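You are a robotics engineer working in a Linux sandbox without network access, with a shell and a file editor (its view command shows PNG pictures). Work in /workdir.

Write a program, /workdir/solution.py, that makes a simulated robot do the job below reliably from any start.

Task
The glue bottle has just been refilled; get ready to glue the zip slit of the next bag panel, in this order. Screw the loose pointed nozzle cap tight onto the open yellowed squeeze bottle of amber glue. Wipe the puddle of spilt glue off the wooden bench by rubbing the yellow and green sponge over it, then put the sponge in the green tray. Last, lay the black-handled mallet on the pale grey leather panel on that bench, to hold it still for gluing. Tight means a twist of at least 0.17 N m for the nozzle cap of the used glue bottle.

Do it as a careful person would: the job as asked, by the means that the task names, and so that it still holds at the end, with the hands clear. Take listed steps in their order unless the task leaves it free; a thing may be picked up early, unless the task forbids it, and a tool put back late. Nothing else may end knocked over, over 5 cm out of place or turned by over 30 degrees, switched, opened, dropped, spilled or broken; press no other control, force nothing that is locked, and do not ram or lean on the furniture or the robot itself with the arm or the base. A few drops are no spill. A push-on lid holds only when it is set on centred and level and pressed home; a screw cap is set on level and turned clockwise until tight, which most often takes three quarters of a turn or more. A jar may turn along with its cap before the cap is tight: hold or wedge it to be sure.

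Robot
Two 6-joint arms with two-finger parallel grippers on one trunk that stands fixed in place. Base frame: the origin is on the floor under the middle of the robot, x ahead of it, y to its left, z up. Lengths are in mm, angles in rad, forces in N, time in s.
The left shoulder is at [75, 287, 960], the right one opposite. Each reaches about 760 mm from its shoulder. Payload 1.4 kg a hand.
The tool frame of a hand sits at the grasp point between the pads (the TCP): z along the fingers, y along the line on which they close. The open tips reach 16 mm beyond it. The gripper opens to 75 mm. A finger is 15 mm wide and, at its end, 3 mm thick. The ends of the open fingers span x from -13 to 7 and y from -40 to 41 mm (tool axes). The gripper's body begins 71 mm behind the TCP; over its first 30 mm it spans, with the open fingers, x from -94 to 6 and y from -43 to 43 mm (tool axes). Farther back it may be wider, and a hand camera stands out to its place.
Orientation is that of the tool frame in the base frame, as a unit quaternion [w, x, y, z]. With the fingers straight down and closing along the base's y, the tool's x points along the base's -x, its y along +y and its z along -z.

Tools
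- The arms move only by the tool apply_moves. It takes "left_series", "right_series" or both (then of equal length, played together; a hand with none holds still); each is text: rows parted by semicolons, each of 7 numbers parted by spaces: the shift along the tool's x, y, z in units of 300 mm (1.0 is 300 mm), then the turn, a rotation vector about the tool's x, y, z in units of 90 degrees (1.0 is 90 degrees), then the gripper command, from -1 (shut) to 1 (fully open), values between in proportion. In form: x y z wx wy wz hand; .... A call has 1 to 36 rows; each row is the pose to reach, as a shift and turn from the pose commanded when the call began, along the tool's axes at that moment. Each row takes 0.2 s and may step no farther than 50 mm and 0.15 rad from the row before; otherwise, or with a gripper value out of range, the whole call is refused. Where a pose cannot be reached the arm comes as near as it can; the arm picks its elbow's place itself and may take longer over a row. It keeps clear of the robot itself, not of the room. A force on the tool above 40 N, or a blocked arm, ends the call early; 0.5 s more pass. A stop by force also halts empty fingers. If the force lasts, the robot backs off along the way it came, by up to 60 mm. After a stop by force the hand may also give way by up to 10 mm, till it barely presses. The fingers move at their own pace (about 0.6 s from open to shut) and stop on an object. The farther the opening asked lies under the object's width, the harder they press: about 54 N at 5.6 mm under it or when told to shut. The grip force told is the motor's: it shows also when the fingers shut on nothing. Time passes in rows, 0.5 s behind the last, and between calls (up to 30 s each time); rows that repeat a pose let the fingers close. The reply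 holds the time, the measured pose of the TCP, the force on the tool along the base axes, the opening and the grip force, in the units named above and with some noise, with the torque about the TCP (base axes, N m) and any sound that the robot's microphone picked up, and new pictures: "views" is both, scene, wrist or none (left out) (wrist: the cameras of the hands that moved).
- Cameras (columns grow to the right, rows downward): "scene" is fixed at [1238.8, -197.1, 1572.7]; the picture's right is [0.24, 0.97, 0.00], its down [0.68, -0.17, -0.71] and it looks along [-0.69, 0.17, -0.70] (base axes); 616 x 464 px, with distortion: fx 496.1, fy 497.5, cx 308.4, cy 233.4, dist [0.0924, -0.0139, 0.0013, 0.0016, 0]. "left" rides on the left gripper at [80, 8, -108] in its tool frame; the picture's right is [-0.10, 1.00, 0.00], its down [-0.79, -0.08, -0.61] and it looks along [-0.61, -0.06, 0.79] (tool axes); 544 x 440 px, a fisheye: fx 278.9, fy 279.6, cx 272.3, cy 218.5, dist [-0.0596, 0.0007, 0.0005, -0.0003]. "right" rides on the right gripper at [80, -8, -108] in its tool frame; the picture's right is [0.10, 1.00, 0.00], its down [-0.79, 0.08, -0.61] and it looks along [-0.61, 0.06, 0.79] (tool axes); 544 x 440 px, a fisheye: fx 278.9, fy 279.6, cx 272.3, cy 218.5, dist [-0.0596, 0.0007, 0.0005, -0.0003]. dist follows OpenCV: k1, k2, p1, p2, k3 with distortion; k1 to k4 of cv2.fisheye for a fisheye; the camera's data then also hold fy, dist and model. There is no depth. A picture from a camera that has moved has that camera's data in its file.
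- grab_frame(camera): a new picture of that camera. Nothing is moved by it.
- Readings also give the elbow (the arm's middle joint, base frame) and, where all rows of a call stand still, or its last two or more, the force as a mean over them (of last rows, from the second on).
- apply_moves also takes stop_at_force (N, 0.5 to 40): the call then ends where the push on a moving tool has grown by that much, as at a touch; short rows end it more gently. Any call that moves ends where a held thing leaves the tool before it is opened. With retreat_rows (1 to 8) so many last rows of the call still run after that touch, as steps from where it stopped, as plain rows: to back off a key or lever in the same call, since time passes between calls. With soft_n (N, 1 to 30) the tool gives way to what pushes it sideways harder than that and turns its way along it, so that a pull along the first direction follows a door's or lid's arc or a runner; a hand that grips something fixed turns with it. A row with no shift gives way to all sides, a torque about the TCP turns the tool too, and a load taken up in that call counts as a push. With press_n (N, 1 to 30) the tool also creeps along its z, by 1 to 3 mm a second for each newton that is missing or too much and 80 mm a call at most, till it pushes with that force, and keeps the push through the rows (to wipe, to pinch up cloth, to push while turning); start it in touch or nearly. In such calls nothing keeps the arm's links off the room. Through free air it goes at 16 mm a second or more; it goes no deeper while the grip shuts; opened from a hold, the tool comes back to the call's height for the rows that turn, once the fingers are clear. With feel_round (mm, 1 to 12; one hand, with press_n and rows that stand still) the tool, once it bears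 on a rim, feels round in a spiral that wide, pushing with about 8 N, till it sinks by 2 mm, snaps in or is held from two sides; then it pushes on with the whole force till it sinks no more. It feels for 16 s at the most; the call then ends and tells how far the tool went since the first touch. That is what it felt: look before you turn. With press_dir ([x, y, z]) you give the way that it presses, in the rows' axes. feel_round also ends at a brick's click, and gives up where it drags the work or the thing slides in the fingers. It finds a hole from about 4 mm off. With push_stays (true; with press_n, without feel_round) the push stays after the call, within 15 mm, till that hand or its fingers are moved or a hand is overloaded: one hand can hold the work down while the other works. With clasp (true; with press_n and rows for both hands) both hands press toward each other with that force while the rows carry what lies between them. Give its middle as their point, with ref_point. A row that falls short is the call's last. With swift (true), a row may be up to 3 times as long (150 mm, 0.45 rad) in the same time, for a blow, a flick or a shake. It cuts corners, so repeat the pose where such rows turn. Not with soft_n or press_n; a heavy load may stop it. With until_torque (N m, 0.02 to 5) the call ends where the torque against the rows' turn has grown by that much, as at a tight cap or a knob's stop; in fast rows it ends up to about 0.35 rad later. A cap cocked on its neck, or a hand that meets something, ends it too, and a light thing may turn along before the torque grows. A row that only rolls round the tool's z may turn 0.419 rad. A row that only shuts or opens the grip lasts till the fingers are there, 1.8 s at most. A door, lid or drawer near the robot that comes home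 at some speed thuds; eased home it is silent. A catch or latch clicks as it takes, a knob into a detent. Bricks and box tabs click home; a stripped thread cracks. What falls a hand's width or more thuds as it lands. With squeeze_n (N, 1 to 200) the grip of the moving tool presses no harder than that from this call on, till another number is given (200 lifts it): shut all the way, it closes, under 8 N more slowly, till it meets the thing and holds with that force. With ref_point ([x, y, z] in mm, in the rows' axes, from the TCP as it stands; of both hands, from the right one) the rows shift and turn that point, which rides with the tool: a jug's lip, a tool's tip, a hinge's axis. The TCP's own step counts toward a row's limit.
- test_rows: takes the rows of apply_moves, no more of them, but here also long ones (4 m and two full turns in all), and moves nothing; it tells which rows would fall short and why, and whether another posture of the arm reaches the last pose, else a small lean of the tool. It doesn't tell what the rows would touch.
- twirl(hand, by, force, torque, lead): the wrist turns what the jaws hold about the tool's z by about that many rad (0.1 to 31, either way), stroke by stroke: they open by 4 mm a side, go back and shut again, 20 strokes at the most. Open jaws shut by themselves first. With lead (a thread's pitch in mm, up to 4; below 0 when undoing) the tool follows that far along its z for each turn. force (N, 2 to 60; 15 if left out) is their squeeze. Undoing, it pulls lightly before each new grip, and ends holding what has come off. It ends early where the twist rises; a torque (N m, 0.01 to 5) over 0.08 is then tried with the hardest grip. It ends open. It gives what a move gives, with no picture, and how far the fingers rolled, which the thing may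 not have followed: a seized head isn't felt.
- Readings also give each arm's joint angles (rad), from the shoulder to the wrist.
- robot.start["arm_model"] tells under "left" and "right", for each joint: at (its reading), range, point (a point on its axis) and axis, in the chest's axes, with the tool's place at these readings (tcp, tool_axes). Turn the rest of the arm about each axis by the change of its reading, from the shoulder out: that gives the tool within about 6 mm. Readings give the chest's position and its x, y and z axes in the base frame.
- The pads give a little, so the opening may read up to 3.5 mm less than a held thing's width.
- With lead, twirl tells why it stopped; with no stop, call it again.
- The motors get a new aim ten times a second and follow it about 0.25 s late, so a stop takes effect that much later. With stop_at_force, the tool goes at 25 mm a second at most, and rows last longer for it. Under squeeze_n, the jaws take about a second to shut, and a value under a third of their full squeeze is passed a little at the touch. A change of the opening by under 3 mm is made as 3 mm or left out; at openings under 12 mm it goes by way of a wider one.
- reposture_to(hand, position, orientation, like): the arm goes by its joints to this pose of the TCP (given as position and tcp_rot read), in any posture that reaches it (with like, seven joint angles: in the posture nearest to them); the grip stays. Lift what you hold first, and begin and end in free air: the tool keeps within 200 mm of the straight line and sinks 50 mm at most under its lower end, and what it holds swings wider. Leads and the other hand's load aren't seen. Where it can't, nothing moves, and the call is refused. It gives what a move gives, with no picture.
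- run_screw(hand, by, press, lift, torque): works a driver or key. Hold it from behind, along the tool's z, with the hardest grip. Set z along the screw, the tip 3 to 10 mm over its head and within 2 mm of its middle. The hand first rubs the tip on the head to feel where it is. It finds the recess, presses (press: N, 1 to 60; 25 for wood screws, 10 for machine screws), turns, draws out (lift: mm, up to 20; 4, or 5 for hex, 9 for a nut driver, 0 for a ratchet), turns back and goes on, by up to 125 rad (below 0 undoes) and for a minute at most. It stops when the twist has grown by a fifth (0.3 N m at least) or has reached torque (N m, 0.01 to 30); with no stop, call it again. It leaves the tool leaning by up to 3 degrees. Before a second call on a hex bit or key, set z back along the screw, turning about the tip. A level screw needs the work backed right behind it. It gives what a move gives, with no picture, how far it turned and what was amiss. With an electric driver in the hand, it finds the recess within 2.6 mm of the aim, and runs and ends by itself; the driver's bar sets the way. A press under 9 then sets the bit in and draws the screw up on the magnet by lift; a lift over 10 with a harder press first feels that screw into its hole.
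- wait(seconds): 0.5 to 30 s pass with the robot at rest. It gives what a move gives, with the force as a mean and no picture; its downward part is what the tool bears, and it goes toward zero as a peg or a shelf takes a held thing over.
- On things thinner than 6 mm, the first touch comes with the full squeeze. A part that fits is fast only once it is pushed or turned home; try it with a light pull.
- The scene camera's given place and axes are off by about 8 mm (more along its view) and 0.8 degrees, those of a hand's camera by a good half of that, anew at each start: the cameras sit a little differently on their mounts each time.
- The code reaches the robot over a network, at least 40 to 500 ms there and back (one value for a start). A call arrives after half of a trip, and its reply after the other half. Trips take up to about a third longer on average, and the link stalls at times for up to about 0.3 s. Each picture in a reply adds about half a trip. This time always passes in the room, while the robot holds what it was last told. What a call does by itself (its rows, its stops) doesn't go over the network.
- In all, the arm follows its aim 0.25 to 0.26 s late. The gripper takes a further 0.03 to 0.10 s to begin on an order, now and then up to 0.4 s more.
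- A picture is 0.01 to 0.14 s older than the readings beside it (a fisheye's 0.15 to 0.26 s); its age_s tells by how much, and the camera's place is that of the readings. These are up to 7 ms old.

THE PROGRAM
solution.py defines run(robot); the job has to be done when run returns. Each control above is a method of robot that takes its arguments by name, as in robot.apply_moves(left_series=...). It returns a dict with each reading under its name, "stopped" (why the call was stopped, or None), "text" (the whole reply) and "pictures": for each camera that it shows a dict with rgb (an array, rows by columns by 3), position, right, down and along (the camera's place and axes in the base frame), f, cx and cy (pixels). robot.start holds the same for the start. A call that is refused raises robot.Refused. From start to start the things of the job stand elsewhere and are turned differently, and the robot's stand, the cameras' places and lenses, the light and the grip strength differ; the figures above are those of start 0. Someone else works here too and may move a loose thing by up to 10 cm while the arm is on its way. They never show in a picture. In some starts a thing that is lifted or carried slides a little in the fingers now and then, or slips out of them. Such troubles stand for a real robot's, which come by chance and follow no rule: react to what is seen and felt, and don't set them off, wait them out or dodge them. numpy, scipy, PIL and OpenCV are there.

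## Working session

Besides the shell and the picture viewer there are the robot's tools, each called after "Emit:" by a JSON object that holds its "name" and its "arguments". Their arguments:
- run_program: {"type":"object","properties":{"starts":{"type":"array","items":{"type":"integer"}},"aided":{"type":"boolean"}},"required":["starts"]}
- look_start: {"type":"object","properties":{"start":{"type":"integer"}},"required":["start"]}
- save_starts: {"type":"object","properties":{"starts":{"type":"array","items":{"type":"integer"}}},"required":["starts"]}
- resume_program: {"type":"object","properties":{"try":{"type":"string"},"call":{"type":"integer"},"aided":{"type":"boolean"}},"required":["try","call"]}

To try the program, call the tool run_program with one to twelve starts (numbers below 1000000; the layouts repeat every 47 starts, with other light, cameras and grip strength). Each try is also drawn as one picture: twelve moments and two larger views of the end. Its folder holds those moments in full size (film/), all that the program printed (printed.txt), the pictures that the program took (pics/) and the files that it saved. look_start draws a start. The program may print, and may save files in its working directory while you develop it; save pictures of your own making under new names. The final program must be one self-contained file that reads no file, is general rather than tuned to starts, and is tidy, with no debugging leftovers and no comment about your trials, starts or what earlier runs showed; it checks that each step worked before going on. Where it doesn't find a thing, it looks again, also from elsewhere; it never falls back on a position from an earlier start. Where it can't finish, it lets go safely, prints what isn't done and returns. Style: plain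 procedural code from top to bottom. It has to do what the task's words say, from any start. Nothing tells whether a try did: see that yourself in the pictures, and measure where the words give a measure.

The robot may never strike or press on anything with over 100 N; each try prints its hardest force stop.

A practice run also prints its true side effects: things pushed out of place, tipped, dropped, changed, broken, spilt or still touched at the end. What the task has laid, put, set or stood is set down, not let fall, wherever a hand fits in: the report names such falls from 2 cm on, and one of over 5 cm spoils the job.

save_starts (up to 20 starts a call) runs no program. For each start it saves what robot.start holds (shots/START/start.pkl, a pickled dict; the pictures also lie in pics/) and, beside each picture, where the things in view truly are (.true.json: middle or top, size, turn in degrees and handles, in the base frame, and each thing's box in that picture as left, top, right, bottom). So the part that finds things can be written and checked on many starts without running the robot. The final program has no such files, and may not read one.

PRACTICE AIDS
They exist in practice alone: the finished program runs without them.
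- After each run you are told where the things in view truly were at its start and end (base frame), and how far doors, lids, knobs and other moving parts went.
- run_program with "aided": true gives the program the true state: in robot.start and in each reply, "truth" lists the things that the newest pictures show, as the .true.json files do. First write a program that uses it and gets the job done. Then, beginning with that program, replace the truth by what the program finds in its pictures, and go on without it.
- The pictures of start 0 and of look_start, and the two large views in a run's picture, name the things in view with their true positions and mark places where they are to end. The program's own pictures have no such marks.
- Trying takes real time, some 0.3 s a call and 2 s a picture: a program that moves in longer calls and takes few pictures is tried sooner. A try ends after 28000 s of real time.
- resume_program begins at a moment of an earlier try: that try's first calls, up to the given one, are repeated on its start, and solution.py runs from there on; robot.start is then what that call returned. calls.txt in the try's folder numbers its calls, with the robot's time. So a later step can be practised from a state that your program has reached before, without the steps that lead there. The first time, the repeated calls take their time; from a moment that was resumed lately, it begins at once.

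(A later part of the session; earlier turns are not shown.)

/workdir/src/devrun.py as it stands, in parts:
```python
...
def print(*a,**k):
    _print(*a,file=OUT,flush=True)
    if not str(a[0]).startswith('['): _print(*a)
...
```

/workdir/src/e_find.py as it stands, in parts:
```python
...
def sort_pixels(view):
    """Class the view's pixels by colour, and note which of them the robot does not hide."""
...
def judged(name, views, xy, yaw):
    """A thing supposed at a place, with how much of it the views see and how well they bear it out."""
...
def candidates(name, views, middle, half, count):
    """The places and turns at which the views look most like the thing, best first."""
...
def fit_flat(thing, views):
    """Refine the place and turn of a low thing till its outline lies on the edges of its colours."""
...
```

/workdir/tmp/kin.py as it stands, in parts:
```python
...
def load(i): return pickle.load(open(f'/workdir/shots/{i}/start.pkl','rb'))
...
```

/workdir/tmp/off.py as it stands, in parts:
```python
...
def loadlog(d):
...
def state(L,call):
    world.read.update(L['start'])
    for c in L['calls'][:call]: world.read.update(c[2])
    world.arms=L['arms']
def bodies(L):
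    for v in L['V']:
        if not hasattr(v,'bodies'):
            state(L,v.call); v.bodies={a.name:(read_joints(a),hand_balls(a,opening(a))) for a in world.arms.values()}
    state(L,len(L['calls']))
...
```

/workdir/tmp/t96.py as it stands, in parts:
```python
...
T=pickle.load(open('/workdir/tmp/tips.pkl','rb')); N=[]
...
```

View /workdir/runs/058_start1001/film.png

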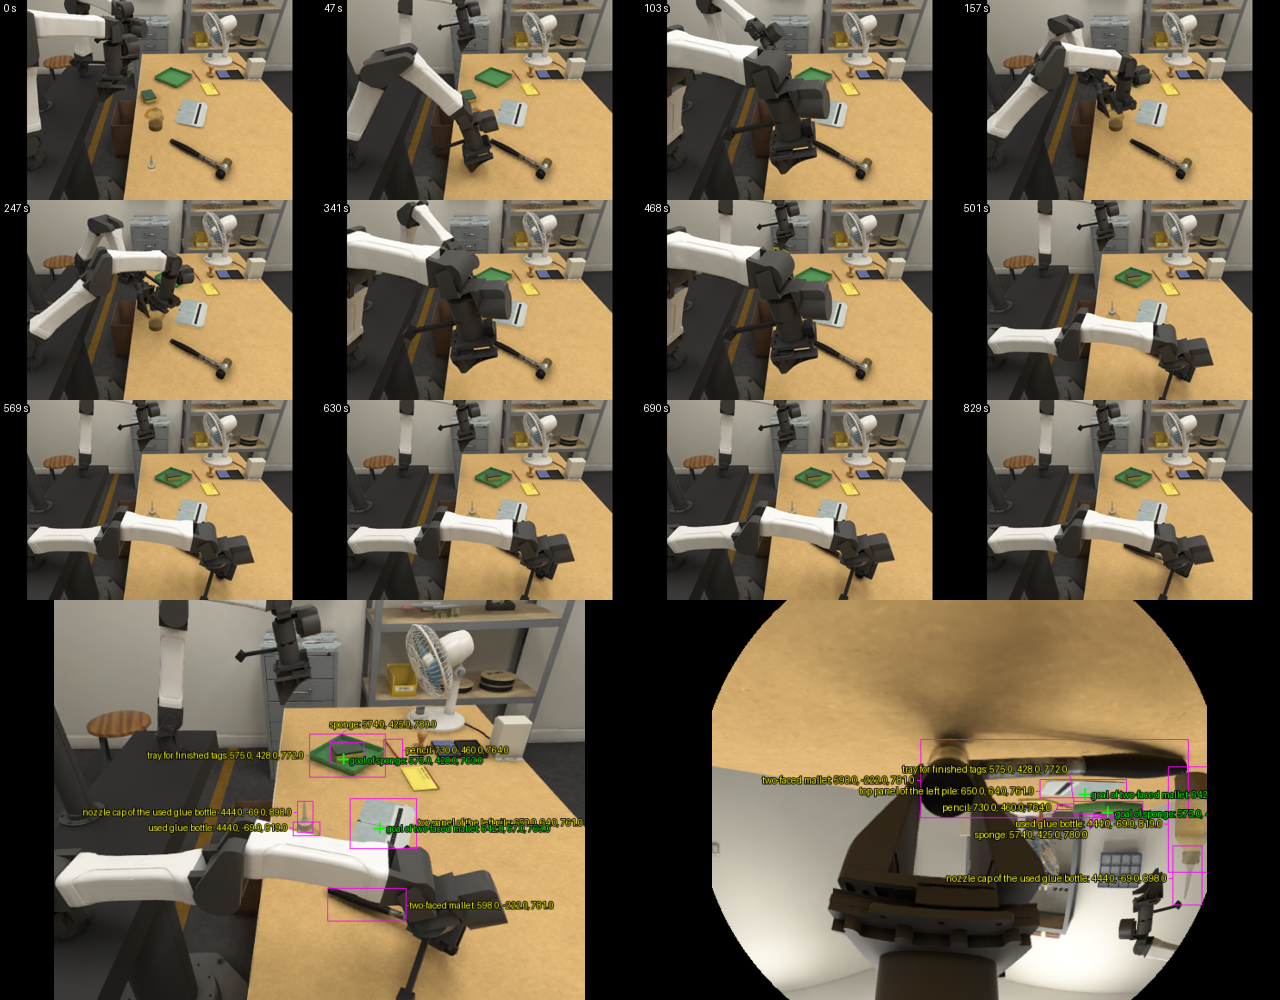

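```bash
cd /workdir && cat tmp/off.py | head -40; cat > tmp/t201.py <<'EOF'
import pickle,sys,numpy as np
np.set_printoptions(precision=2,suppress=True,linewidth=200)
from types import SimpleNamespace
L=pickle.load(open('/workdir/runs/%s/log.pkl'%sys.argv[1],'rb'))
a,b=int(sys.argv[2]),int(sys.argv[3]); n=sys.argv[4] if len(sys.argv)>4 else 'right'
for i,(f,k,o) in enumerate(L['calls'],1):
    if a<=i<=b and f!='grab_frame':
        s=k.get(n+'_series','')
        rows=s.split(';') if s else []
        last=np.array([float(x) for x in rows[-1].split()]) if rows else None
        print(i,f[:6],len(rows),None if last is None else (last[:3]*300).round(0),'pos',np.array(o[n+'_position']),'q',np.array(o[n+'_joint angles'])[[0,1,3,4,5,6]],'F',o[n+'_wrist_force'],'T',o[n+'_torque'],(o['stopped'] or '')[:60],'REACH' if 'reach' in o['text'] else '')
print(L['arms'][n].bias)
EOF
python tmp/t201.py 058_start1001 275 290; python tmp/t201.py 058_start1001 371 412
```

```text
import pickle,sys,glob,numpy as np,cv2
np.set_printoptions(precision=2,suppress=True,linewidth=170)
for f in sorted(glob.glob('/workdir/src/[a-g]_*.py')): exec(compile(open(f).read(),f,'exec'))
def loadlog(d):
    L=pickle.load(open(f'/workdir/runs/{d}/log.pkl','rb')); V=[]
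    for v in L['views']:
        pic=dict(rgb=v['rgb'],position=v['p'],right=v['R'][:,0],down=v['R'][:,1],along=v['R'][:,2],f=v['fx'],fy=v['fy'],cx=v['cx'],cy=v['cy'],dist=v['dist'],model='fisheye' if v['fisheye'] else 'radial')
        w=make_view(pic,v['name'])
        for k in v:
            if k!='rgb': setattr(w,k,v[k])
        V.append(w)
    L['V']=V; L['by']={v.call:v for v in V if v.call>0 and hasattr(v,'bodies')}; L['scene']=[v for v in V if v.name=='scene'][0]
    return L
def ring(xy,r,h,n=60):
    a=np.linspace(0,2*np.pi,n); return at(np.asarray(xy)+r*np.c_[np.cos(a),np.sin(a)],h)
def crop(v,X,half,size=450,curves=(),gain=1):
    c=project(v,np.array(X,float)); s=size/(2*half)
    M=np.array([[s,0,size/2-s*c[0]],[0,s,size/2-s*c[1]]],np.float32)
    im=cv2.warpAffine(v.rgb[:,:,::-1].copy(),M,(size,size),flags=cv2.INTER_CUBIC)
    if gain!=1: im=np.clip((im.astype(np.float32)-np.median(im,(0,1)))*gain+128,0,255).astype(np.uint8)
    for cu in curves:
        for u in project(v,cu)@M[:,:2].T+M[:,2]: cv2.circle(im,(int(u[0]*8),int(u[1]*8)),8,(255,0,0),-1,cv2.LINE_AA,3)
    cv2.putText(im,f'{v.name} {v.call}',(4,14),0,0.5,(0,0,255),1)
    return im
def grid(ims,n,f='/workdir/tmp/m.png'):
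    ims=list(ims)
    while len(ims)%n: ims.append(ims[0]*0)
    cv2.imwrite(f,np.vstack([np.hstack(ims[i:i+n]) for i in range(0,len(ims),n)]))
def truth(L,name):
    return [t for t in L['start']['truth'] if t['name'].startswith(name) and 'centre' in t][0]
def state(L,call):
    world.read.update(L['start'])
    for c in L['calls'][:call]: world.read.update(c[2])
    world.arms=L['arms']
def bodies(L):
    for v in L['V']:
        if not hasattr(v,'bodies'):
            state(L,v.call); v.bodies={a.name:(read_joints(a),hand_balls(a,opening(a))) for a in world.arms.values()}
    state(L,len(L['calls']))
NM=dict(bottle='used',cap='nozz',sponge='spon',tray='tray',panel='top pan',mallet='two')
275 apply_ 4 [0. 0. 0.] pos [ 427.9 -432.3 1003.4] q [-0.34  0.36  1.29  1.2   1.5  -0.33] F [1.9, 0.2, 1.2] T [0.0, 0.03, -0.02]  
276 apply_ 22 [-184.  104.  201.] pos [ 663.8 -336.3  866.3] q [-0.19  1.09  0.76  0.76  0.88 -0.97] F [-8.9, 2.1, -0.8] T [-0.04, -0.01, -0.06]  
279 apply_ 3 [ 8.  1. 23.] pos [ 671.2 -327.7  845.2] q [-0.18  1.18  0.68  0.77  0.86 -1.02] F [-9.3, 2.5, -0.1] T [-0.07, -0.03, -0.05]  
280 apply_ 3 [ 3. -2. 16.] pos [ 676.2 -319.2  823.9] q [-0.16  1.25  0.6   0.78  0.86 -1.  ] F [0.1, -1.5, -0.2] T [0.06, -0.01, 0.08]  
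283 apply_ 2 [-4. -3. 11.] pos [ 693.3 -312.6  841. ] q [-0.15  1.29  0.49  0.78  0.87 -0.99] F [-14.6, 3.6, 1.8] T [-0.01, -0.05, 0.04]  
284 apply_ 3 [16.  9. 20.] pos [ 686.6 -314.6  822. ] q [-0.15  1.3   0.52  0.78  0.87 -1.  ] F [-2.6, 0.9, -1.1] T [-0.05, 0.01, 0.02] stopped in row 2 (right hand): the force on the tool passed  
285 repost 0 None pos [ 685.2 -315.1  814.7] q [-0.15  1.31  0.52  0.78  0.87 -1.  ] F [1.7, -0.5, -0.9] T [0.03, -0.04, 0.03]  
286 apply_ 4 [0. 0. 0.] pos [ 685.2 -315.1  815. ] q [-0.15  1.31  0.52  0.78  0.87 -1.  ] F [8.4, -1.6, -0.9] T [-0.01, 0.01, 0.06]  
287 apply_ 5 [-18.  -4. -44.] pos [ 673.5 -314.7  815.1] q [-0.15  1.31  0.51  0.85  0.87 -1.  ] F [8.3, -1.1, -1.5] T [-0.02, 0.08, 0.06] stopped in row 4 (right hand): the force on the tool passed  
288 repost 0 None pos [ 673.9 -313.6  818.7] q [-0.15  1.29  0.53  0.84  0.87 -1.  ] F [-12.3, 2.9, 1.0] T [0.01, -0.08, -0.03]  
289 apply_ 0 None pos [ 674.5 -314.8  821. ] q [-0.15  1.29  0.52  0.84  0.87 -1.  ] F [-11.3, 2.6, 0.5] T [0.04, -0.08, -0.02]  
290 apply_ 0 None pos [ 674.3 -314.8  820.8] q [-0.15  1.29  0.53  0.84  0.87 -1.  ] F [-11.6, 3.3, -0.3] T [0.0, -0.09, -0.05]  
[-0.04  0.    0.01  0.08  0.    0.04]
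371 apply_ 4 [0. 0. 0.] pos [ 446.2 -439.9 1010.3] q [-0.34  0.43  1.17  1.23  1.51 -0.33] F [4.5, -0.8, 2.1] T [0.0, -0.01, -0.05]  
372 apply_ 21 [-174.  109.  206.] pos [ 671.3 -340.8  869.1] q [-0.19  1.09  0.75  0.72  0.9  -0.93] F [-11.2, 2.5, -0.9] T [-0.02, 0.05, -0.05]  
375 apply_ 3 [10. 13. 23.] pos [ 672.7 -327.9  847.8] q [-0.18  1.15  0.71  0.73  0.86 -0.99] F [-9.2, 1.4, -0.2] T [-0.08, -0.05, -0.05]  
376 apply_ 3 [ 4.  1. 17.] pos [ 677.5 -316.8  835. ] q [-0.15  1.2   0.67  0.73  0.87 -0.98] F [-14.5, 3.6, 0.1] T [0.05, -0.11, 0.08]  
379 apply_ 3 [ 5.  1. 14.] pos [ 685.7 -312.1  823.8] q [-0.14  1.26  0.59  0.73  0.88 -0.97] F [-13.3, 2.9, 0.7] T [0.07, -0.08, 0.04]  
380 apply_ 2 [ 2.  2. 13.] pos [ 687.3 -304.3  810.4] q [-0.13  1.3   0.57  0.72  0.89 -0.96] F [-10.2, 1.2, 0.9] T [0.01, -0.03, 0.04]  
381 apply_ 2 [10.  2.  6.] pos [ 685.9 -305.2  795. ] q [-0.13  1.33  0.56  0.72  0.88 -0.96] F [6.0, -1.4, 0.7] T [-0.04, 0.04, 0.04]  
382 apply_ 2 [-12.  -4.  -4.] pos [ 688.4 -303.7  796.9] q [-0.13  1.33  0.56  0.7   0.88 -0.96] F [6.5, -1.4, -1.7] T [-0.04, 0.07, 0.0]  
383 apply_ 2 [ 8. -2.  2.] pos [ 689.5 -306.2  791.1] q [-0.13  1.33  0.58  0.67  0.88 -0.96] F [14.9, -2.3, -0.3] T [-0.04, 0.15, 0.01]  
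384 apply_ 2 [-2.  3.  1.] pos [ 685.7 -303.8  792.2] q [-0.13  1.31  0.62  0.67  0.88 -0.96] F [-4.2, 1.1, -1.1] T [0.02, -0.04, -0.03]  
385 apply_ 3 [20.  5. 12.] pos [ 689.4 -306.1  789. ] q [-0.13  1.34  0.58  0.67  0.88 -0.96] F [-14.2, 2.6, 2.4] T [0.02, -0.12, 0.04]  
386 apply_ 4 [0. 0. 0.] pos [ 690.2 -305.8  789. ] q [-0.14  1.35  0.56  0.68  0.87 -0.95] F [6.3, -2.3, 2.9] T [-0.11, 0.01, -0.1]  
387 apply_ 10 [-64. -23. -99.] pos [ 672.9 -340.8  864.1] q [-0.19  1.18  0.6   0.84  0.87 -1.04] F [11.3, -3.3, -2.0] T [-0.19, -0.11, -0.06]  
388 apply_ 36 [-269.  176.   60.] pos [620.1 -51.1 987.3] q [0.48 0.82 0.84 0.64 1.91 0.36] F [15.1, 8.4, -0.4] T [-0.22, 0.22, 0.11]  
389 apply_ 19 [182.  56.  58.] pos [566.4  25.6 829.9] q [0.7  1.08 0.93 0.55 2.23 0.81] F [-4.0, -3.7, -2.8] T [-0.08, 0.13, 0.01]  
392 apply_ 2 [ -5.   2. -12.] pos [563.   27.7 826.4] q [0.71 1.06 0.99 0.5  2.24 0.83] F [2.3, 1.9, -5.6] T [0.02, 0.11, 0.01]  
393 apply_ 3 [13. -7. 22.] pos [570.   27.6 824.9] q [0.7  1.08 0.96 0.49 2.24 0.81] F [-4.6, -3.6, -1.1] T [-0.02, 0.05, -0.03]  
394 apply_ 4 [-30.   6. -27.] pos [564.9  24.4 837.5] q [0.7  1.06 0.93 0.58 2.23 0.8 ] F [1.1, 0.0, -5.6] T [-0.02, 0.05, -0.01]  
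395 apply_ 36 [-259. -234.   18.] pos [ 661.2 -265.  1022.7] q [-0.01  0.79  0.77  0.76  1.16 -0.67] F [-5.7, 0.8, -5.7] T [-0.21, -0.08, -0.11]  
396 apply_ 17 [164.  -9.  61.] pos [ 665.5 -337.7  867.4] q [-0.19  1.11  0.7   0.81  0.88 -1.03] F [6.2, -0.7, -2.0] T [-0.16, -0.08, -0.06]  
397 apply_ 4 [ 7.  7. 30.] pos [ 670.9 -323.7  843.6] q [-0.17  1.16  0.7   0.75  0.88 -0.99] F [-3.3, 0.8, -3.0] T [-0.21, -0.1, -0.01]  
398 apply_ 3 [ 6.  3. 21.] pos [ 676.  -312.6  826.5] q [-0.15  1.2   0.69  0.7   0.87 -0.96] F [-8.9, 1.7, -2.7] T [-0.18, -0.03, 0.0]  
399 apply_ 3 [ 6. -0. 18.] pos [ 684.2 -304.4  821.9] q [-0.14  1.26  0.62  0.71  0.86 -0.93] F [7.5, -2.9, -0.8] T [0.14, 0.42, 0.06]  
400 apply_ 0 None pos [ 684.1 -304.4  821.4] q [-0.14  1.26  0.62  0.71  0.86 -0.93] F [3.0, -1.4, 0.1] T [0.1, 0.39, 0.09]  
401 apply_ 0 None pos [ 684.2 -304.1  821.3] q [-0.14  1.26  0.62  0.71  0.86 -0.93] F [3.1, -1.9, 0.2] T [0.12, 0.42, 0.07]  
402 apply_ 0 None pos [ 684.2 -303.9  821.2] q [-0.14  1.26  0.62  0.71  0.86 -0.93] F [3.2, -0.8, 0.0] T [0.06, 0.38, 0.03]  
403 apply_ 4 [-36. -11. -33.] pos [ 685.9 -307.5  850.2] q [-0.14  1.23  0.57  0.77  0.88 -0.94] F [-9.3, 2.3, -5.2] T [-0.17, -0.18, -0.01]  
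404 apply_ 8 [ 17.   1. -35.] pos [ 662.1 -335.9  856.8] q [-0.19  1.12  0.73  0.8   0.88 -1.02] F [11.0, -3.3, -2.7] T [-0.16, -0.04, -0.01]  
405 apply_ 4 [ 7.  5. 30.] pos [ 674.1 -324.4  847.6] q [-0.17  1.16  0.7   0.74  0.88 -0.99] F [-12.1, 3.4, -2.4] T [-0.24, -0.18, 0.02]  
406 apply_ 3 [ 8.  6. 21.] pos [ 676.  -313.1  824.2] q [-0.15  1.22  0.68  0.71  0.87 -0.97] F [-13.2, 2.1, -3.2] T [-0.19, -0.13, -0.01]  
407 apply_ 3 [ 3. -0. 17.] pos [ 682.3 -302.5  820.4] q [-0.13  1.25  0.64  0.7   0.87 -0.93] F [-11.5, 1.7, -0.4] T [0.06, 0.21, 0.08]  
408 apply_ 4 [-35. -10. -33.] pos [ 682.1 -304.4  840.4] q [-0.13  1.23  0.6   0.76  0.88 -0.94] F [-9.6, 2.2, -5.7] T [-0.1, -0.25, 0.07]  
409 apply_ 8 [ 17.  -1. -35.] pos [ 662.8 -336.6  856.7] q [-0.19  1.13  0.7   0.81  0.88 -1.03] F [11.7, -2.8, -3.8] T [-0.19, -0.01, -0.06]  
410 apply_ 4 [ 9.  8. 31.] pos [ 671.6 -324.4  845.5] q [-0.17  1.15  0.72  0.73  0.88 -0.99] F [-4.1, 0.9, -1.9] T [-0.22, -0.06, -0.04]  
411 apply_ 3 [ 5.  2. 20.] pos [ 676.9 -313.7  825.7] q [-0.15  1.21  0.69  0.71  0.87 -0.97] F [-10.1, 1.7, -2.3] T [-0.18, -0.1, -0.03]  
412 apply_ 3 [ 4.  1. 17.] pos [ 683.6 -304.2  820.2] q [-0.14  1.26  0.62  0.71  0.87 -0.93] F [-11.8, 1.0, -0.5] T [0.04, 0.21, 0.04]  
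[-0.04  0.    0.01  0.08  0.    0.04]
```

```bash
cd /workdir && awk '/sponge_in_tray/{f=1} f' runs/058_start802/out.txt | cut -c1-250 | head -32; for s in 801 803 804 805; do grep "check_on \[panel\|lay_mallet\|check_on \[tray\|cap_on_bottle" runs/058_start$s/out.txt | cut -c1-200; done; cat tmp/v.py; cat tmp/t73.py
```

```text
[244] sponge_in_tray  -> True  
[244] usable  -> [G(mallet p[-44.   2.  24.] z[ 0.47 -0.21 -0.86] c10.0), G(mallet p[-43.   0.  20.] z[ 0.57  0.   -0.82] c9.4), G(mallet p[-46.   2.  24.] z[ 0.57 -0.2  -0.79] c8.8), G(mallet p[-107.  -38.   24.] z[-0.17  0.72 -0.67] c11.4)]  
[245] route right [ 617. -346.   89.] lift 0.00
[247]    bias right [-4.3 -0.4 -1.6  1.4  1.6 -0.7] 301
[248] check_on [mallet] [view(right,True), view(scene,True)] -> 1.03 mal=0.63/0.71 bot!0.00/0.00 tra!0.06 pan=0.77 | mal:0.63/0.69 now P([ 692.7 -284. ] 39 b0 s0.47 f0.76 v0.93) true  1.5s
[250] lower right G(mallet p[-61.   0.  19.] z[ 0.72  0.   -0.69] c1.5) P([ 692.7 -284. ] 39 b0 s0.47 f0.76 v0.93) [55, 42] -> 41.69 tcp[ 631.3 -331.2   60.8] op43.2 F[-6.6, 1.0, 1.4]  
[251]    bias right [-0.1 -0.  -0.3 -0.1  0.1  0.3] 206
[252] check_on [mallet] [view(right,True), view(scene,True)] -> 0.63 mal=0.55/0.62 bot!0.00/0.00 tra!-0.02 pan=0.72 | mal:0.57/0.64 now P([ 692.6 -283.9] 38 b0 s0.47 f0.76 v0.93) true  1.7s
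[258] lower right G(mallet p[-61.   0.  19.] z[ 0.72  0.   -0.69] c1.5) P([ 692.6 -283.9] 38 b0 s0.47 f0.76 v0.93) [30, 20, 10, 0] -> -0.75 tcp[ 644.8 -322.4   18.4] op43.2 F[1.5, -0.2, 1.5]  
[260] shut_on right G(mallet p[-61.   0.  19.] z[ 0.72  0.   -0.69] c1.5) -> None tcp[ 645.9 -322.3   17.1] op13.4 F[-2.6, -0.2, 1.5]  
[261] check_hold right -> None tcp[ 619.1 -346.5   88.8] op13.4 F[6.2, -2.1, -4.5] 
[261] route right [620. -63.  52.] lift 0.00
[262] check_hold right -> None tcp[623.3 -66.   63.4] op13.4 F[-8.8, -2.2, -3.3] 
[263]    bias right [-0.4  0.1 -1.9 -0.9  0.7 -0.2] 105
the panel is not where it was; trying again
[265] route right [ 617. -344.   87.] lift 0.00
[272] lower right G(mallet p[-60.   0.  17.] z[ 0.72  0.   -0.69] c1.5) P([ 692.6 -283.9] 38 b0 s0.47 f0.76 v0.93) [50, 35, 20, 1] -> 3.70 tcp[ 646.  -322.7   20.8] op13.4 F[0.1, -0.3, -1.8]  
[274] let_go right P([ 690.8 -283.8] 38 b0) -> None tcp[ 642.4 -319.1   16. ] op44.4 F[-3.3, 1.1, 3.1] 
[275] route right [ 400. -440.  235.] lift 0.00
[278] route left [380. 380. 235.] lift 0.00
[279] route left [400.  80. 235.] lift 0.00
[281]    bias left [ 1.5  2.1 -0.6  1.6 -1.   0.7] 507
[281] route left [500. 220. 235.] lift 0.00
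[283]    bias left [-1.6 -2.5  0.6 -0.7  0.6 -1.8] 571
[283] route left [380. 380. 235.] lift 0.00
[285]    bias left [ 0.8  0.1 -0.1 -0.8 -0.7  0.8] 433
[285] route right [ 400. -100.  235.] lift 0.00
[287]    bias right [-0.5  2.6  3.3  0.5 -1.1  1.1] 576
[287] route right [ 520. -220.  235.] lift 0.00
[289]    bias right [-0.7  0.3 -1.  -0.1  0.4  1. ] 788
[289] route right [ 400. -440.  235.] lift 0.00
[291]    bias right [ 0.2 -0.1  0.1  0.8 -1.  -0.5] 664
[54] cap_on_bottle  -> True P([ 544.4 -228.1] 0 b106) 
[59] cap_on_bottle  -> True P([ 548.1 -232.6] 0 b108) 
[172] cap_on_bottle  -> True P([ 544.9 -228.1] 0 b108) 
[257] check_on [tray] [view(left,True), view(scene,True)] -> 0.00 tra=0.78 bot!0.00/0.00 pan=0.75 mal!0.07/0.00 | tra:0.75/1.00 now P([554.9 406.3] 20 b0 s0.78 f1.00 v0.98) true  
[312] check_on [panel] [view(right,True), view(scene,True)] -> 0.00 pan=0.89 bot=0.14/0.80 tra!0.00 | pan:0.89/1.00 now P([694.2  21.2] 71 b0 s0.88 f1.00 v0.97) true  
[324] lay_mallet  -> None overhang -18 P([694.4  62.3] 73 b3)P([694.2  21.2] 71 b0 s0.88 f1.00 v0.97) 14.6s
[53] cap_on_bottle  -> True P([ 444.3 -194.8] 0 b106) 
[58] cap_on_bottle  -> True P([ 445.1 -195.3] 0 b108) 
[158] cap_on_bottle  -> True P([ 443.1 -196.1] 0 b108) 
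[256] check_on [tray] [view(left,True), view(scene,True)] -> 0.00 tra=0.70 bot!0.00/0.00 pan=0.68 mal!0.00/0.00 | tra:0.68/1.00 now P([508.2 399.3] 42 b0 s0.84 f1.00 v0.98) true  
[290] check_on [panel] [view(right,True), view(scene,True)] -> 0.00 pan=0.80 bot!0.00/0.00 tra!0.00 | pan:0.80/1.00 now P([691.5 -13.6] 73 b0 s0.91 f1.00 v0.97) true  
[301] lay_mallet  -> None overhang -22 P([692.3  20.8] 72 b3)P([691.5 -13.6] 73 b0 s0.91 f1.00 v0.97) 8.5s
[54] cap_on_bottle  -> True P([ 456.1 -101.4] 0 b106) 
[59] cap_on_bottle  -> True P([454.8 -99.9] 0 b109) 
[177] cap_on_bottle  -> True P([ 454.6 -105. ] 0 b109) 
[246] check_on [tray] [view(left,True), view(scene,True)] -> 0.00 tra=0.79 bot!0.00/0.00 pan=0.81 mal!0.19/0.00 | tra:0.75/1.00 now P([578.8 346.3] 9 b0 s0.79 f1.00 v0.98) true  
[280] check_on [panel] [view(right,True), view(scene,True)] -> 0.00 pan=0.85 bot=0.23/0.77 tra!0.04 | pan:0.85/1.00 now P([640.8  40. ] 73 b0 s0.88 f1.00 v0.97) true  
[292] lay_mallet  -> None overhang -23 P([641.7  75.6] 74 b3)P([640.8  40. ] 73 b0 s0.88 f1.00 v0.97) 7.9s
[54] cap_on_bottle  -> True P([ 492. -114.] 0 b106) 
[59] cap_on_bottle  -> True P([ 493.2 -119.2] 0 b107) 
[195] cap_on_bottle  -> True P([ 491.5 -115.9] 0 b107) 
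[290] check_on [tray] [view(left,True), view(scene,True)] -> 6.46 tra=0.66 bot!0.00/0.00 pan=0.77 mal!0.02/0.49 | tra:0.72/1.00 now P([558.3 317.9] 8 b0 s0.81 f1.00 v0.98) true  
[346] check_on [panel] [view(right,True), view(scene,True)] -> 0.00 pan=0.85 bot!0.09/0.71 tra!0.00 | pan:0.83/1.00 now P([706.    9.1] 70 b0 s0.87 f1.00 v0.97) true  
[358] lay_mallet  -> None overhang -24 P([706.5  36.7] 71 b3)P([706.    9.1] 70 b0 s0.87 f1.00 v0.97) 15.9s
exec(open('/workdir/tmp/off.py').read())
L=loadlog(sys.argv[1]); ims=[]
for c in sys.argv[2:]:
    v=L['by'][int(c)]; im=cv2.resize(v.rgb[:,:,::-1],(544,440)); cv2.putText(im,f'{v.name} {v.call}',(4,14),0,0.5,(0,0,255),1); ims.append(im)
grid(ims,min(3,len(ims)))
import pickle,sys,glob
for d in sorted(sum([glob.glob('/workdir/runs/%s*/log.pkl'%a) for a in sys.argv[1:]],[])):
    L=pickle.load(open(d,'rb'))
    for i,(c,k,o) in enumerate(L['calls']):
        x=[l for l in o['text'].split('\n') if not l.startswith(('left_','right_','chest','time','taken')) and 'joints allow' not in l]
        if x: print(d[14:-8],i+1,c,[l[:230] for l in x])
```

```bash
cd /workdir && python tmp/v.py 058_start802 263; python tmp/t73.py 04 05 2>&1 | grep -v "sound\|reposture\|058_start1001" | cut -c1-220 | tail -30
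```

```text
048_start480 137 apply_moves ['right hand out of reach, approached as far as the arm can: row 2 (row 2: the arm would meet the other arm; short by 4.0 mm and 0.017 rad)']
049_start568 176 apply_moves ['stopped in row 2 (left hand): the held thing left the tool; the commanded pose is now the measured one']
049_start568 201 apply_moves ['heard: thud, thud, thud']
049_start615 179 apply_moves ['stopped in row 2 (left hand): the held thing left the tool; the commanded pose is now the measured one']
049_start615 204 apply_moves ['heard: thud, thud, thud']
051_start498 319 apply_moves ['stopped in row 8 (right hand): the held thing left the tool; the commanded pose is now the measured one']
051_start498 356 apply_moves ['heard: thud', 'stopped in row 26 (right hand): the held thing left the tool; the commanded pose is now the measured one']
051_start662 183 apply_moves ['heard: thud']
052_start313 29 apply_moves ['stopped in row 10 (right hand): the held thing left the tool; the commanded pose is now the measured one']
054_start732 346 apply_moves ['stopped in row 8 (right hand): the held thing left the tool; the commanded pose is now the measured one']
055_start734 372 apply_moves ['stopped in row 4 (right hand): the held thing left the tool; the commanded pose is now the measured one']
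055_start734 445 apply_moves ['stopped in row 8 (right hand): the held thing left the tool; the commanded pose is now the measured one']
```

View /workdir/tmp/m.png

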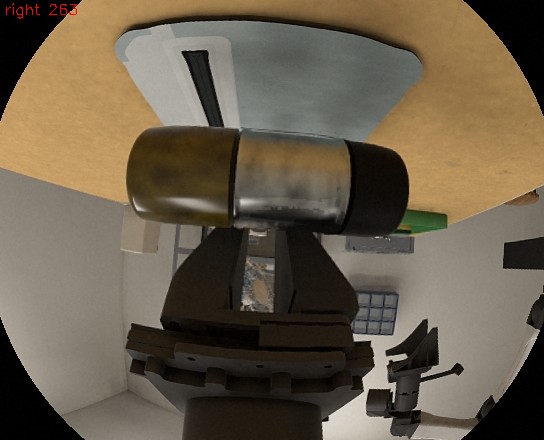

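```bash
cd /workdir && cat > tmp/t202.py <<'EOF'
exec(open('/workdir/tmp/off.py').read())
import re,os
for d in sys.argv[1:]:
  for run in sorted(glob.glob('/workdir/runs/%s*/out.txt'%d)):
    run=run.split('/')[3]; txt=open(f'/workdir/runs/{run}/out.txt').read()
    m=re.search(r'panelP\(\[ *([-\d.]+) +([-\d.]+) *\] (-?\d+)',txt); xy=np.array([float(m[1]),float(m[2])]); yaw=np.radians(float(m[3]))
    L=loadlog(run); bodies(L)
    ms=re.findall(r'\[(\d+)\] route right \[[^\]]* 5\d\.\] lift[^\n]*\n(?:.*\n)??\[(\d+)\] check_hold',txt)
    for _,c in ms[:1]:
        c=int(c)+1; v=L['by'].get(c)
        if v is None or v.name!='right': print(run,'no view',c); continue
        state(L,c); sort_pixels(v)
        same=judged('panel',[v],xy,yaw)
        out=[]
        for shift in ((0,0),(60,0),(-60,0),(0,60),(0,-60),(100,0),(-100,0),(0,100),(0,-100)):
            t=candidates('panel',[v],xy+shift,130,1)[0]; s0=t.score; fit_flat(t,[v])
            out.append('%.2f>%.2f(%.0f)'%(judged('panel',[v],xy+shift,yaw).score,s0,np.linalg.norm(t.xy-xy)))
        print(run,v.located,'seen %.2f'%same.seen,' '.join(out))
    del L
EOF
python tmp/t202.py 058 056
```

```text
058_start1001 True seen 0.79 0.68>0.72(4) -0.06>0.72(4) 0.27>0.72(4) 0.24>0.72(4) 0.15>0.72(4) -0.06>0.72(4) -0.16>0.72(4) 0.03>0.72(4) -0.01>0.72(4)
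058_start801 True seen 0.86 0.90>0.90(1) 0.07>0.90(1) 0.11>0.90(1) 0.20>0.90(1) 0.20>0.90(1) -0.17>0.90(1) -0.18>0.90(1) 0.03>0.90(1) 0.06>0.90(1)
058_start802 True seen 0.31 0.54>0.53(3) -0.02>0.53(3) 0.05>0.53(3) -0.10>0.53(3) 0.16>0.53(3) -0.05>0.53(3) -0.14>0.53(3) 0.00>0.53(3) 0.11>0.53(3)
058_start803 True seen 0.74 0.85>0.85(1) 0.11>0.85(1) 0.12>0.85(1) 0.21>0.85(1) 0.12>0.85(1) -0.01>0.85(1) -0.18>0.85(1) 0.02>0.85(1) -0.00>0.85(1)
058_start804 True seen 0.81 0.88>0.88(1) 0.05>0.88(1) 0.12>0.88(1) 0.24>0.88(1) 0.16>0.88(1) -0.09>0.88(1) -0.18>0.88(1) 0.03>0.88(1) 0.02>0.88(1)
058_start805 True seen 0.82 0.88>0.86(1) 0.00>0.86(1) 0.12>0.86(1) 0.17>0.86(1) 0.17>0.86(1) -0.14>0.86(1) -0.17>0.86(1) 0.02>0.86(1) 0.05>0.86(1)
056_start734 True seen 0.35 0.60>0.59(2) 0.01>0.59(2) 0.12>0.59(2) -0.08>0.59(2) 0.12>0.59(2) -0.00>0.59(2) -0.14>0.59(2) -0.00>0.59(2) 0.06>0.59(2)
056_start752 True seen 0.82 0.89>0.88(1) 0.04>0.88(1) 0.11>0.88(1) 0.21>0.88(1) 0.19>0.88(1) -0.10>0.88(1) -0.18>0.88(1) 0.03>0.88(1) 0.05>0.88(1)
056_start779 True seen 0.76 0.87>0.86(1) 0.10>0.86(1) 0.09>0.86(1) 0.18>0.86(1) 0.17>0.86(1) -0.05>0.86(1) -0.15>0.86(1) 0.03>0.86(1) 0.02>0.86(1)
056_start783 True seen 0.35 0.57>0.53(3) 0.02>0.53(3) 0.20>0.53(3) -0.11>0.53(3) 0.13>0.53(3) -0.04>0.53(3) -0.06>0.53(3) 0.00>0.53(3) 0.07>0.53(3)
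056_start785 True seen 0.35 0.57>0.57(4) 0.00>0.57(4) 0.08>0.57(4) -0.08>0.57(4) 0.13>0.57(4) -0.04>0.57(4) -0.14>0.57(4) -0.00>0.57(4) 0.07>0.57(4)
056_start792 True seen 0.36 0.59>0.60(4) -0.01>0.60(4) 0.16>0.60(4) -0.01>0.60(4) 0.05>0.60(4) 0.02>0.60(4) -0.15>0.60(4) 0.11>0.60(4) -0.01>0.60(4)
```

```bash
cd /workdir && cat > tmp/t203.py <<'EOF'
import pickle,sys,glob,numpy as np
from types import SimpleNamespace
for d in sorted(sum([glob.glob('/workdir/runs/%s*/log.pkl'%a) for a in sys.argv[1:]],[])):
    L=pickle.load(open(d,'rb')); out=[]
    for n in ('left','right'):
        Q=np.array([(o[n+'_joint angles'][3],np.hypot(*o[n+'_wrist_force'][:2])) for c,k,o in L['calls'] if n+'_joint angles' in o and n+'_series' in k])
        if not len(Q): continue
        low=Q[Q[:,0]<0.62]
        out.append('%s qmin %.2f Fmax %4.1f nlow %2d Flow %4.1f b %.3f'%(n,Q[:,0].min(),Q[:,1].max(),len(low),low[:,1].max() if len(low) else 0,L['arms'][n].bias[2]))
    print(d[14:-8],' | '.join(out))
    del L
EOF
python tmp/t203.py 049 05 2>&1 | cut -c1-150
```

```text
049_start483 left qmin 0.77 Fmax  9.8 nlow  0 Flow  0.0 b -0.006 | right qmin 0.71 Fmax 10.7 nlow  0 Flow  0.0 b -0.008
049_start490 left qmin 0.63 Fmax 14.9 nlow  0 Flow  0.0 b -0.012 | right qmin 0.72 Fmax 13.7 nlow  0 Flow  0.0 b 0.001
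049_start491 left qmin 0.67 Fmax  8.8 nlow  0 Flow  0.0 b -0.020 | right qmin 0.73 Fmax 13.8 nlow  0 Flow  0.0 b -0.000
049_start492 left qmin 0.85 Fmax  8.5 nlow  0 Flow  0.0 b -0.035 | right qmin 0.63 Fmax 13.9 nlow  0 Flow  0.0 b 0.003
049_start568 left qmin 0.62 Fmax 12.3 nlow  2 Flow  8.3 b 0.011 | right qmin 1.06 Fmax 10.2 nlow  0 Flow  0.0 b 0.006
049_start615 left qmin 0.58 Fmax  9.2 nlow  1 Flow  6.9 b 0.024 | right qmin 1.03 Fmax  8.2 nlow  0 Flow  0.0 b 0.005
050_start474 left qmin 0.70 Fmax 13.3 nlow  0 Flow  0.0 b -0.009 | right qmin 1.10 Fmax  5.1 nlow  0 Flow  0.0 b 0.005
050_start521 left qmin 0.79 Fmax  9.9 nlow  0 Flow  0.0 b -0.030 | right qmin 1.19 Fmax  3.9 nlow  0 Flow  0.0 b 0.003
050_start568 left qmin 0.58 Fmax 15.5 nlow  2 Flow  6.4 b -0.008 | right qmin 1.18 Fmax  4.5 nlow  0 Flow  0.0 b 0.007
050_start615 left qmin 0.59 Fmax 14.6 nlow  1 Flow  2.8 b -0.010 | right qmin 1.19 Fmax  5.1 nlow  0 Flow  0.0 b 0.009
051_start470 left qmin 0.56 Fmax 14.9 nlow  2 Flow  7.2 b -0.022 | right qmin 0.59 Fmax 16.2 nlow  1 Flow  4.0 b -0.012
051_start486 left qmin 0.81 Fmax 11.4 nlow  0 Flow  0.0 b -0.030 | right qmin 0.76 Fmax 16.9 nlow  0 Flow  0.0 b -0.004
051_start488 left qmin 0.95 Fmax  8.5 nlow  0 Flow  0.0 b -0.035 | right qmin 0.96 Fmax 11.3 nlow  0 Flow  0.0 b -0.030
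051_start498 left qmin 0.39 Fmax  8.9 nlow  2 Flow  1.7 b -0.021 | right qmin 0.58 Fmax 14.3 nlow  1 Flow  7.2 b 0.004
051_start499 left qmin 1.04 Fmax  8.4 nlow  0 Flow  0.0 b -0.016 | right qmin 0.61 Fmax 17.1 nlow  1 Flow 13.4 b -0.018
051_start662 left qmin 0.81 Fmax 11.9 nlow  0 Flow  0.0 b -0.009 | right qmin 0.67 Fmax  9.7 nlow  0 Flow  0.0 b 0.015
052_start307 left qmin 1.10 Fmax  5.6 nlow  0 Flow  0.0 b -0.028 | right qmin 0.87 Fmax 10.3 nlow  0 Flow  0.0 b -0.019
052_start313 left qmin 1.10 Fmax  6.2 nlow  0 Flow  0.0 b -0.028 | right qmin 0.68 Fmax 11.2 nlow  0 Flow  0.0 b 0.004
052_start316 left qmin 1.10 Fmax  8.0 nlow  0 Flow  0.0 b -0.017 | right qmin 0.68 Fmax 14.9 nlow  0 Flow  0.0 b -0.006
052_start319 left qmin 1.10 Fmax  3.9 nlow  0 Flow  0.0 b -0.003 | right qmin 0.54 Fmax 14.0 nlow  6 Flow 14.0 b 0.001
052_start472 left qmin 1.10 Fmax  5.0 nlow  0 Flow  0.0 b -0.005 | right qmin 0.79 Fmax 12.7 nlow  0 Flow  0.0 b 0.006
052_start498 left qmin 1.10 Fmax  4.7 nlow  0 Flow  0.0 b -0.022 | right qmin 0.66 Fmax 15.1 nlow  0 Flow  0.0 b 0.008
053_start707 left qmin 0.60 Fmax 13.6 nlow  1 Flow  6.7 b -0.015 | right qmin 0.64 Fmax 14.2 nlow  0 Flow  0.0 b -0.020
053_start711 left qmin 0.42 Fmax 12.4 nlow  8 Flow 12.4 b -0.024 | right qmin 0.61 Fmax 16.4 nlow  1 Flow  7.4 b -0.015
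053_start715 left qmin 0.59 Fmax 13.9 nlow  2 Flow  8.3 b -0.020 | right qmin 0.63 Fmax 15.9 nlow  0 Flow  0.0 b 0.013
053_start718 left qmin 0.81 Fmax  8.7 nlow  0 Flow  0.0 b -0.005 | right qmin 0.69 Fmax 18.7 nlow  0 Flow  0.0 b -0.018
053_start727 left qmin 0.79 Fmax 13.8 nlow  0 Flow  0.0 b -0.022 | right qmin 0.68 Fmax 15.9 nlow  0 Flow  0.0 b -0.004
053_start733 left qmin 0.69 Fmax 17.7 nlow  0 Flow  0.0 b -0.014 | right qmin 0.62 Fmax 14.4 nlow  2 Flow  8.1 b 0.008
054_start713 left qmin 0.89 Fmax 13.7 nlow  0 Flow  0.0 b -0.028 | right qmin 0.67 Fmax 10.7 nlow  0 Flow  0.0 b -0.018
054_start714 left qmin 1.00 Fmax 10.1 nlow  0 Flow  0.0 b -0.031 | right qmin 0.70 Fmax 13.2 nlow  0 Flow  0.0 b -0.042
054_start728 left qmin 0.96 Fmax  7.9 nlow  0 Flow  0.0 b -0.030 | right qmin 0.75 Fmax 12.2 nlow  0 Flow  0.0 b -0.021
054_start731 left qmin 1.05 Fmax 11.3 nlow  0 Flow  0.0 b -0.007 | right qmin 0.55 Fmax 17.1 nlow  6 Flow 17.1 b -0.011
054_start732 left qmin 0.72 Fmax 16.9 nlow  0 Flow  0.0 b -0.019 | right qmin 0.48 Fmax 15.0 nlow  7 Flow 11.1 b -0.005
054_start745 left qmin 0.96 Fmax 12.7 nlow  0 Flow  0.0 b -0.013 | right qmin 0.49 Fmax 15.5 nlow  8 Flow 14.5 b 0.006
055_start705 left qmin 0.56 Fmax 15.3 nlow  1 Flow  2.6 b -0.028 | right qmin 0.53 Fmax 15.9 nlow  4 Flow  6.4 b -0.011
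055_start719 left qmin 0.97 Fmax 12.5 nlow  0 Flow  0.0 b -0.008 | right qmin 0.59 Fmax 15.6 nlow  3 Flow  9.7 b 0.028
055_start734 left qmin 1.05 Fmax  9.6 nlow  0 Flow  0.0 b -0.033 | right qmin 0.68 Fmax 14.9 nlow  0 Flow  0.0 b -0.018
055_start736 left qmin 0.70 Fmax  9.6 nlow  0 Flow  0.0 b -0.013 | right qmin 0.58 Fmax 17.5 nlow  2 Flow  3.7 b -0.014
055_start738 left qmin 1.08 Fmax 12.1 nlow  0 Flow  0.0 b -0.013 | right qmin 0.61 Fmax 14.7 nlow  1 Flow  6.4 b 0.015
055_start742 left qmin 0.79 Fmax  8.7 nlow  0 Flow  0.0 b -0.012 | right qmin 0.69 Fmax 12.8 nlow  0 Flow  0.0 b -0.006
056_start734 left qmin 1.09 Fmax  5.5 nlow  0 Flow  0.0 b -0.031 | right qmin 0.61 Fmax 14.3 nlow  4 Flow 12.7 b -0.026
056_start752 left qmin 1.10 Fmax  5.0 nlow  0 Flow  0.0 b -0.019 | right qmin 0.68 Fmax 16.5 nlow  0 Flow  0.0 b -0.016
056_start779 left qmin 1.10 Fmax  6.4 nlow  0 Flow  0.0 b -0.021 | right qmin 0.71 Fmax 13.2 nlow  0 Flow  0.0 b -0.014
056_start783 left qmin 1.09 Fmax  4.8 nlow  0 Flow  0.0 b -0.020 | right qmin 0.72 Fmax 10.8 nlow  0 Flow  0.0 b -0.000
056_start785 left qmin 1.10 Fmax  5.7 nlow  0 Flow  0.0 b 0.002 | right qmin 0.61 Fmax 11.3 nlow  1 Flow  8.5 b 0.024
056_start792 left qmin 1.10 Fmax  5.2 nlow  0 Flow  0.0 b -0.004 | right qmin 0.51 Fmax 15.2 nlow  6 Flow 15.2 b 0.018
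058_start1001 left qmin 1.00 Fmax  8.1 nlow  0 Flow  0.0 b -0.019 | right qmin 0.48 Fmax 17.3 nlow 32 Flow 15.1 b 0.013
058_start801 left qmin 0.56 Fmax 14.5 nlow  5 Flow 10.3 b -0.008 | right qmin 0.63 Fmax 16.3 nlow  0 Flow  0.0 b -0.014
058_start802 left qmin 0.83 Fmax 15.2 nlow  0 Flow  0.0 b -0.014 | right qmin 0.65 Fmax 13.3 nlow  0 Flow  0.0 b 0.011
058_start803 left qmin 0.66 Fmax 11.2 nlow  0 Flow  0.0 b -0.008 | right qmin 0.68 Fmax  9.3 nlow  0 Flow  0.0 b 0.012
058_start804 left qmin 0.85 Fmax  9.6 nlow  0 Flow  0.0 b -0.005 | right qmin 0.94 Fmax 11.4 nlow  0 Flow  0.0 b -0.027
058_start805 left qmin 0.94 Fmax 11.0 nlow  0 Flow  0.0 b -0.029 | right qmin 0.52 Fmax 16.0 nlow  1 Flow  3.4 b -0.015
```

```bash
cd /workdir && sed -n '280,290p' runs/058_start1001/calls.txt | cut -c1-420; python - <<'EOF'
import pickle
L=pickle.load(open('/workdir/runs/058_start1001/log.pkl','rb'))
for i in (283,284,287,393): print(i,L['calls'][i-1][1])
print(L['calls'][283][2]['text'])
EOF
```

```text
280 501.0 s apply_moves
281 501.1 s grab_frame
282 501.5 s grab_frame
283 504.2 s apply_moves
284 505.0 s apply_moves
285 505.8 s reposture_to
286 507.2 s apply_moves
287 508.4 s apply_moves
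288 509.3 s reposture_to
289 510.7 s apply_moves
290 512.3 s apply_moves
283 {'right_series': '-0.01191 -0.00992 0.03524 0.00078 -0.00184 -0.01077 0.44000; -0.01191 -0.00992 0.03524 0.00078 -0.00184 -0.01077 0.44000'}
284 {'right_series': '0.02591 0.01529 0.03270 -0.00775 0.00516 0.00751 0.44000; 0.05182 0.03059 0.06541 -0.01550 0.01033 0.01503 0.44000; 0.05182 0.03059 0.06541 -0.01550 0.01033 0.01503 0.44000'}
287 {'right_series': '-0.02132 -0.00430 -0.02096 0.00197 -0.00093 -0.00033 0.44000; -0.05033 -0.00707 -0.04897 0.00205 -0.00103 -0.00065 0.44000; -0.04978 -0.00698 -0.09438 -0.00203 0.00068 0.00144 0.44000; -0.06053 -0.01227 -0.14711 -0.00176 0.00161 0.00109 0.44000; -0.06053 -0.01227 -0.14711 -0.00176 0.00161 0.00109 0.44000'}
393 {'right_series': '0.02112 -0.01123 0.03609 0.00420 0.00405 -0.00875 -1.00000; 0.04224 -0.02247 0.07217 0.00841 0.00810 -0.01750 -1.00000; 0.04224 -0.02247 0.07217 0.00841 0.00810 -0.01750 -1.00000'}
time_s: 505.0
left_position: [375.9, 392.3, 992.2]
left_tcp_rot: [0.087, -0.007, 0.996, -0.003]
left_wrist_force: [-0.6, 0.5, -0.3]
left_torque: [0.02, -0.01, 0.01]
left_opening: 75.0
left_gripper_force: 0.1
left_joint angles: [-0.276, 0.229, 0.0, 1.506, 1.241, 1.518, -0.258]
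left_elbow: [137.1, 321.9, 1217.2]
right_position: [686.6, -314.6, 822.0]
right_tcp_rot: [0.39, -0.458, 0.786, 0.143]
right_wrist_force: [-2.6, 0.9, -1.1]
right_torque: [-0.05, 0.01, 0.02]
right_opening: 53.8
right_gripper_force: 0.0
right_joint angles: [-0.15, 1.304, 0.0, 0.518, 0.782, 0.866, -1.004]
right_elbow: [331.9, -341.0, 1029.9]
right joints allow a turn about the tool's z of: [0.0, -1.047]
chest position: [-0.1, 0.1, 960.1]
chest axes: [[1.0, 0.0, 0.0], [0.0, 1.0, 0.0], [0.0, 0.0, 1.0]]
stops so far: 1, the hardest at 40 N
stopped in row 2 (right hand): the force on the tool passed its limit at 40 N (the readings are from after the stop); the commanded pose is now the measured one
```

```bash
cd /workdir && cat > solution.py <<'EOF'
import numpy as np
from scipy.spatial.transform import Rotation
def run(robot):
    r=robot.start
    def R_of(r):
        w,x,y,z=r['right_tcp_rot']; return Rotation.from_quat([x,y,z,w]).as_matrix()
    def mv(d,n,tag):
        nonlocal r
        t=R_of(r).T@np.array(d,float)/300
        rows=[np.r_[t*k/n,0,0,0,0.44] for k in list(range(1,n+1))+[n]]
        q0=r['right_joint angles'][3]
        r=robot.apply_moves(right_series='; '.join(' '.join('%.5f'%v for v in row) for row in rows))
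        print(tag,n,np.round(d),'q2 %.2f>%.2f'%(q0,r['right_joint angles'][3]),r['right_position'],r['right_wrist_force'],(r['stopped'] or '')[:30],'reach' if 'out of reach' in r['text'] else '')
    mv([-35,10,15],10,'in')
    for n in (10,5,3,2):
        mv([30,-8,-5],n,'out'); mv([-30,8,5],n,'in')
    for n in (10,5,3,2):
        mv([30,-8,-5],10,'out'); mv([0,0,-18],n,'down'); mv([0,0,18],n,'up'); mv([-30,8,5],10,'in')
EOF
```

```text
(no output)
```

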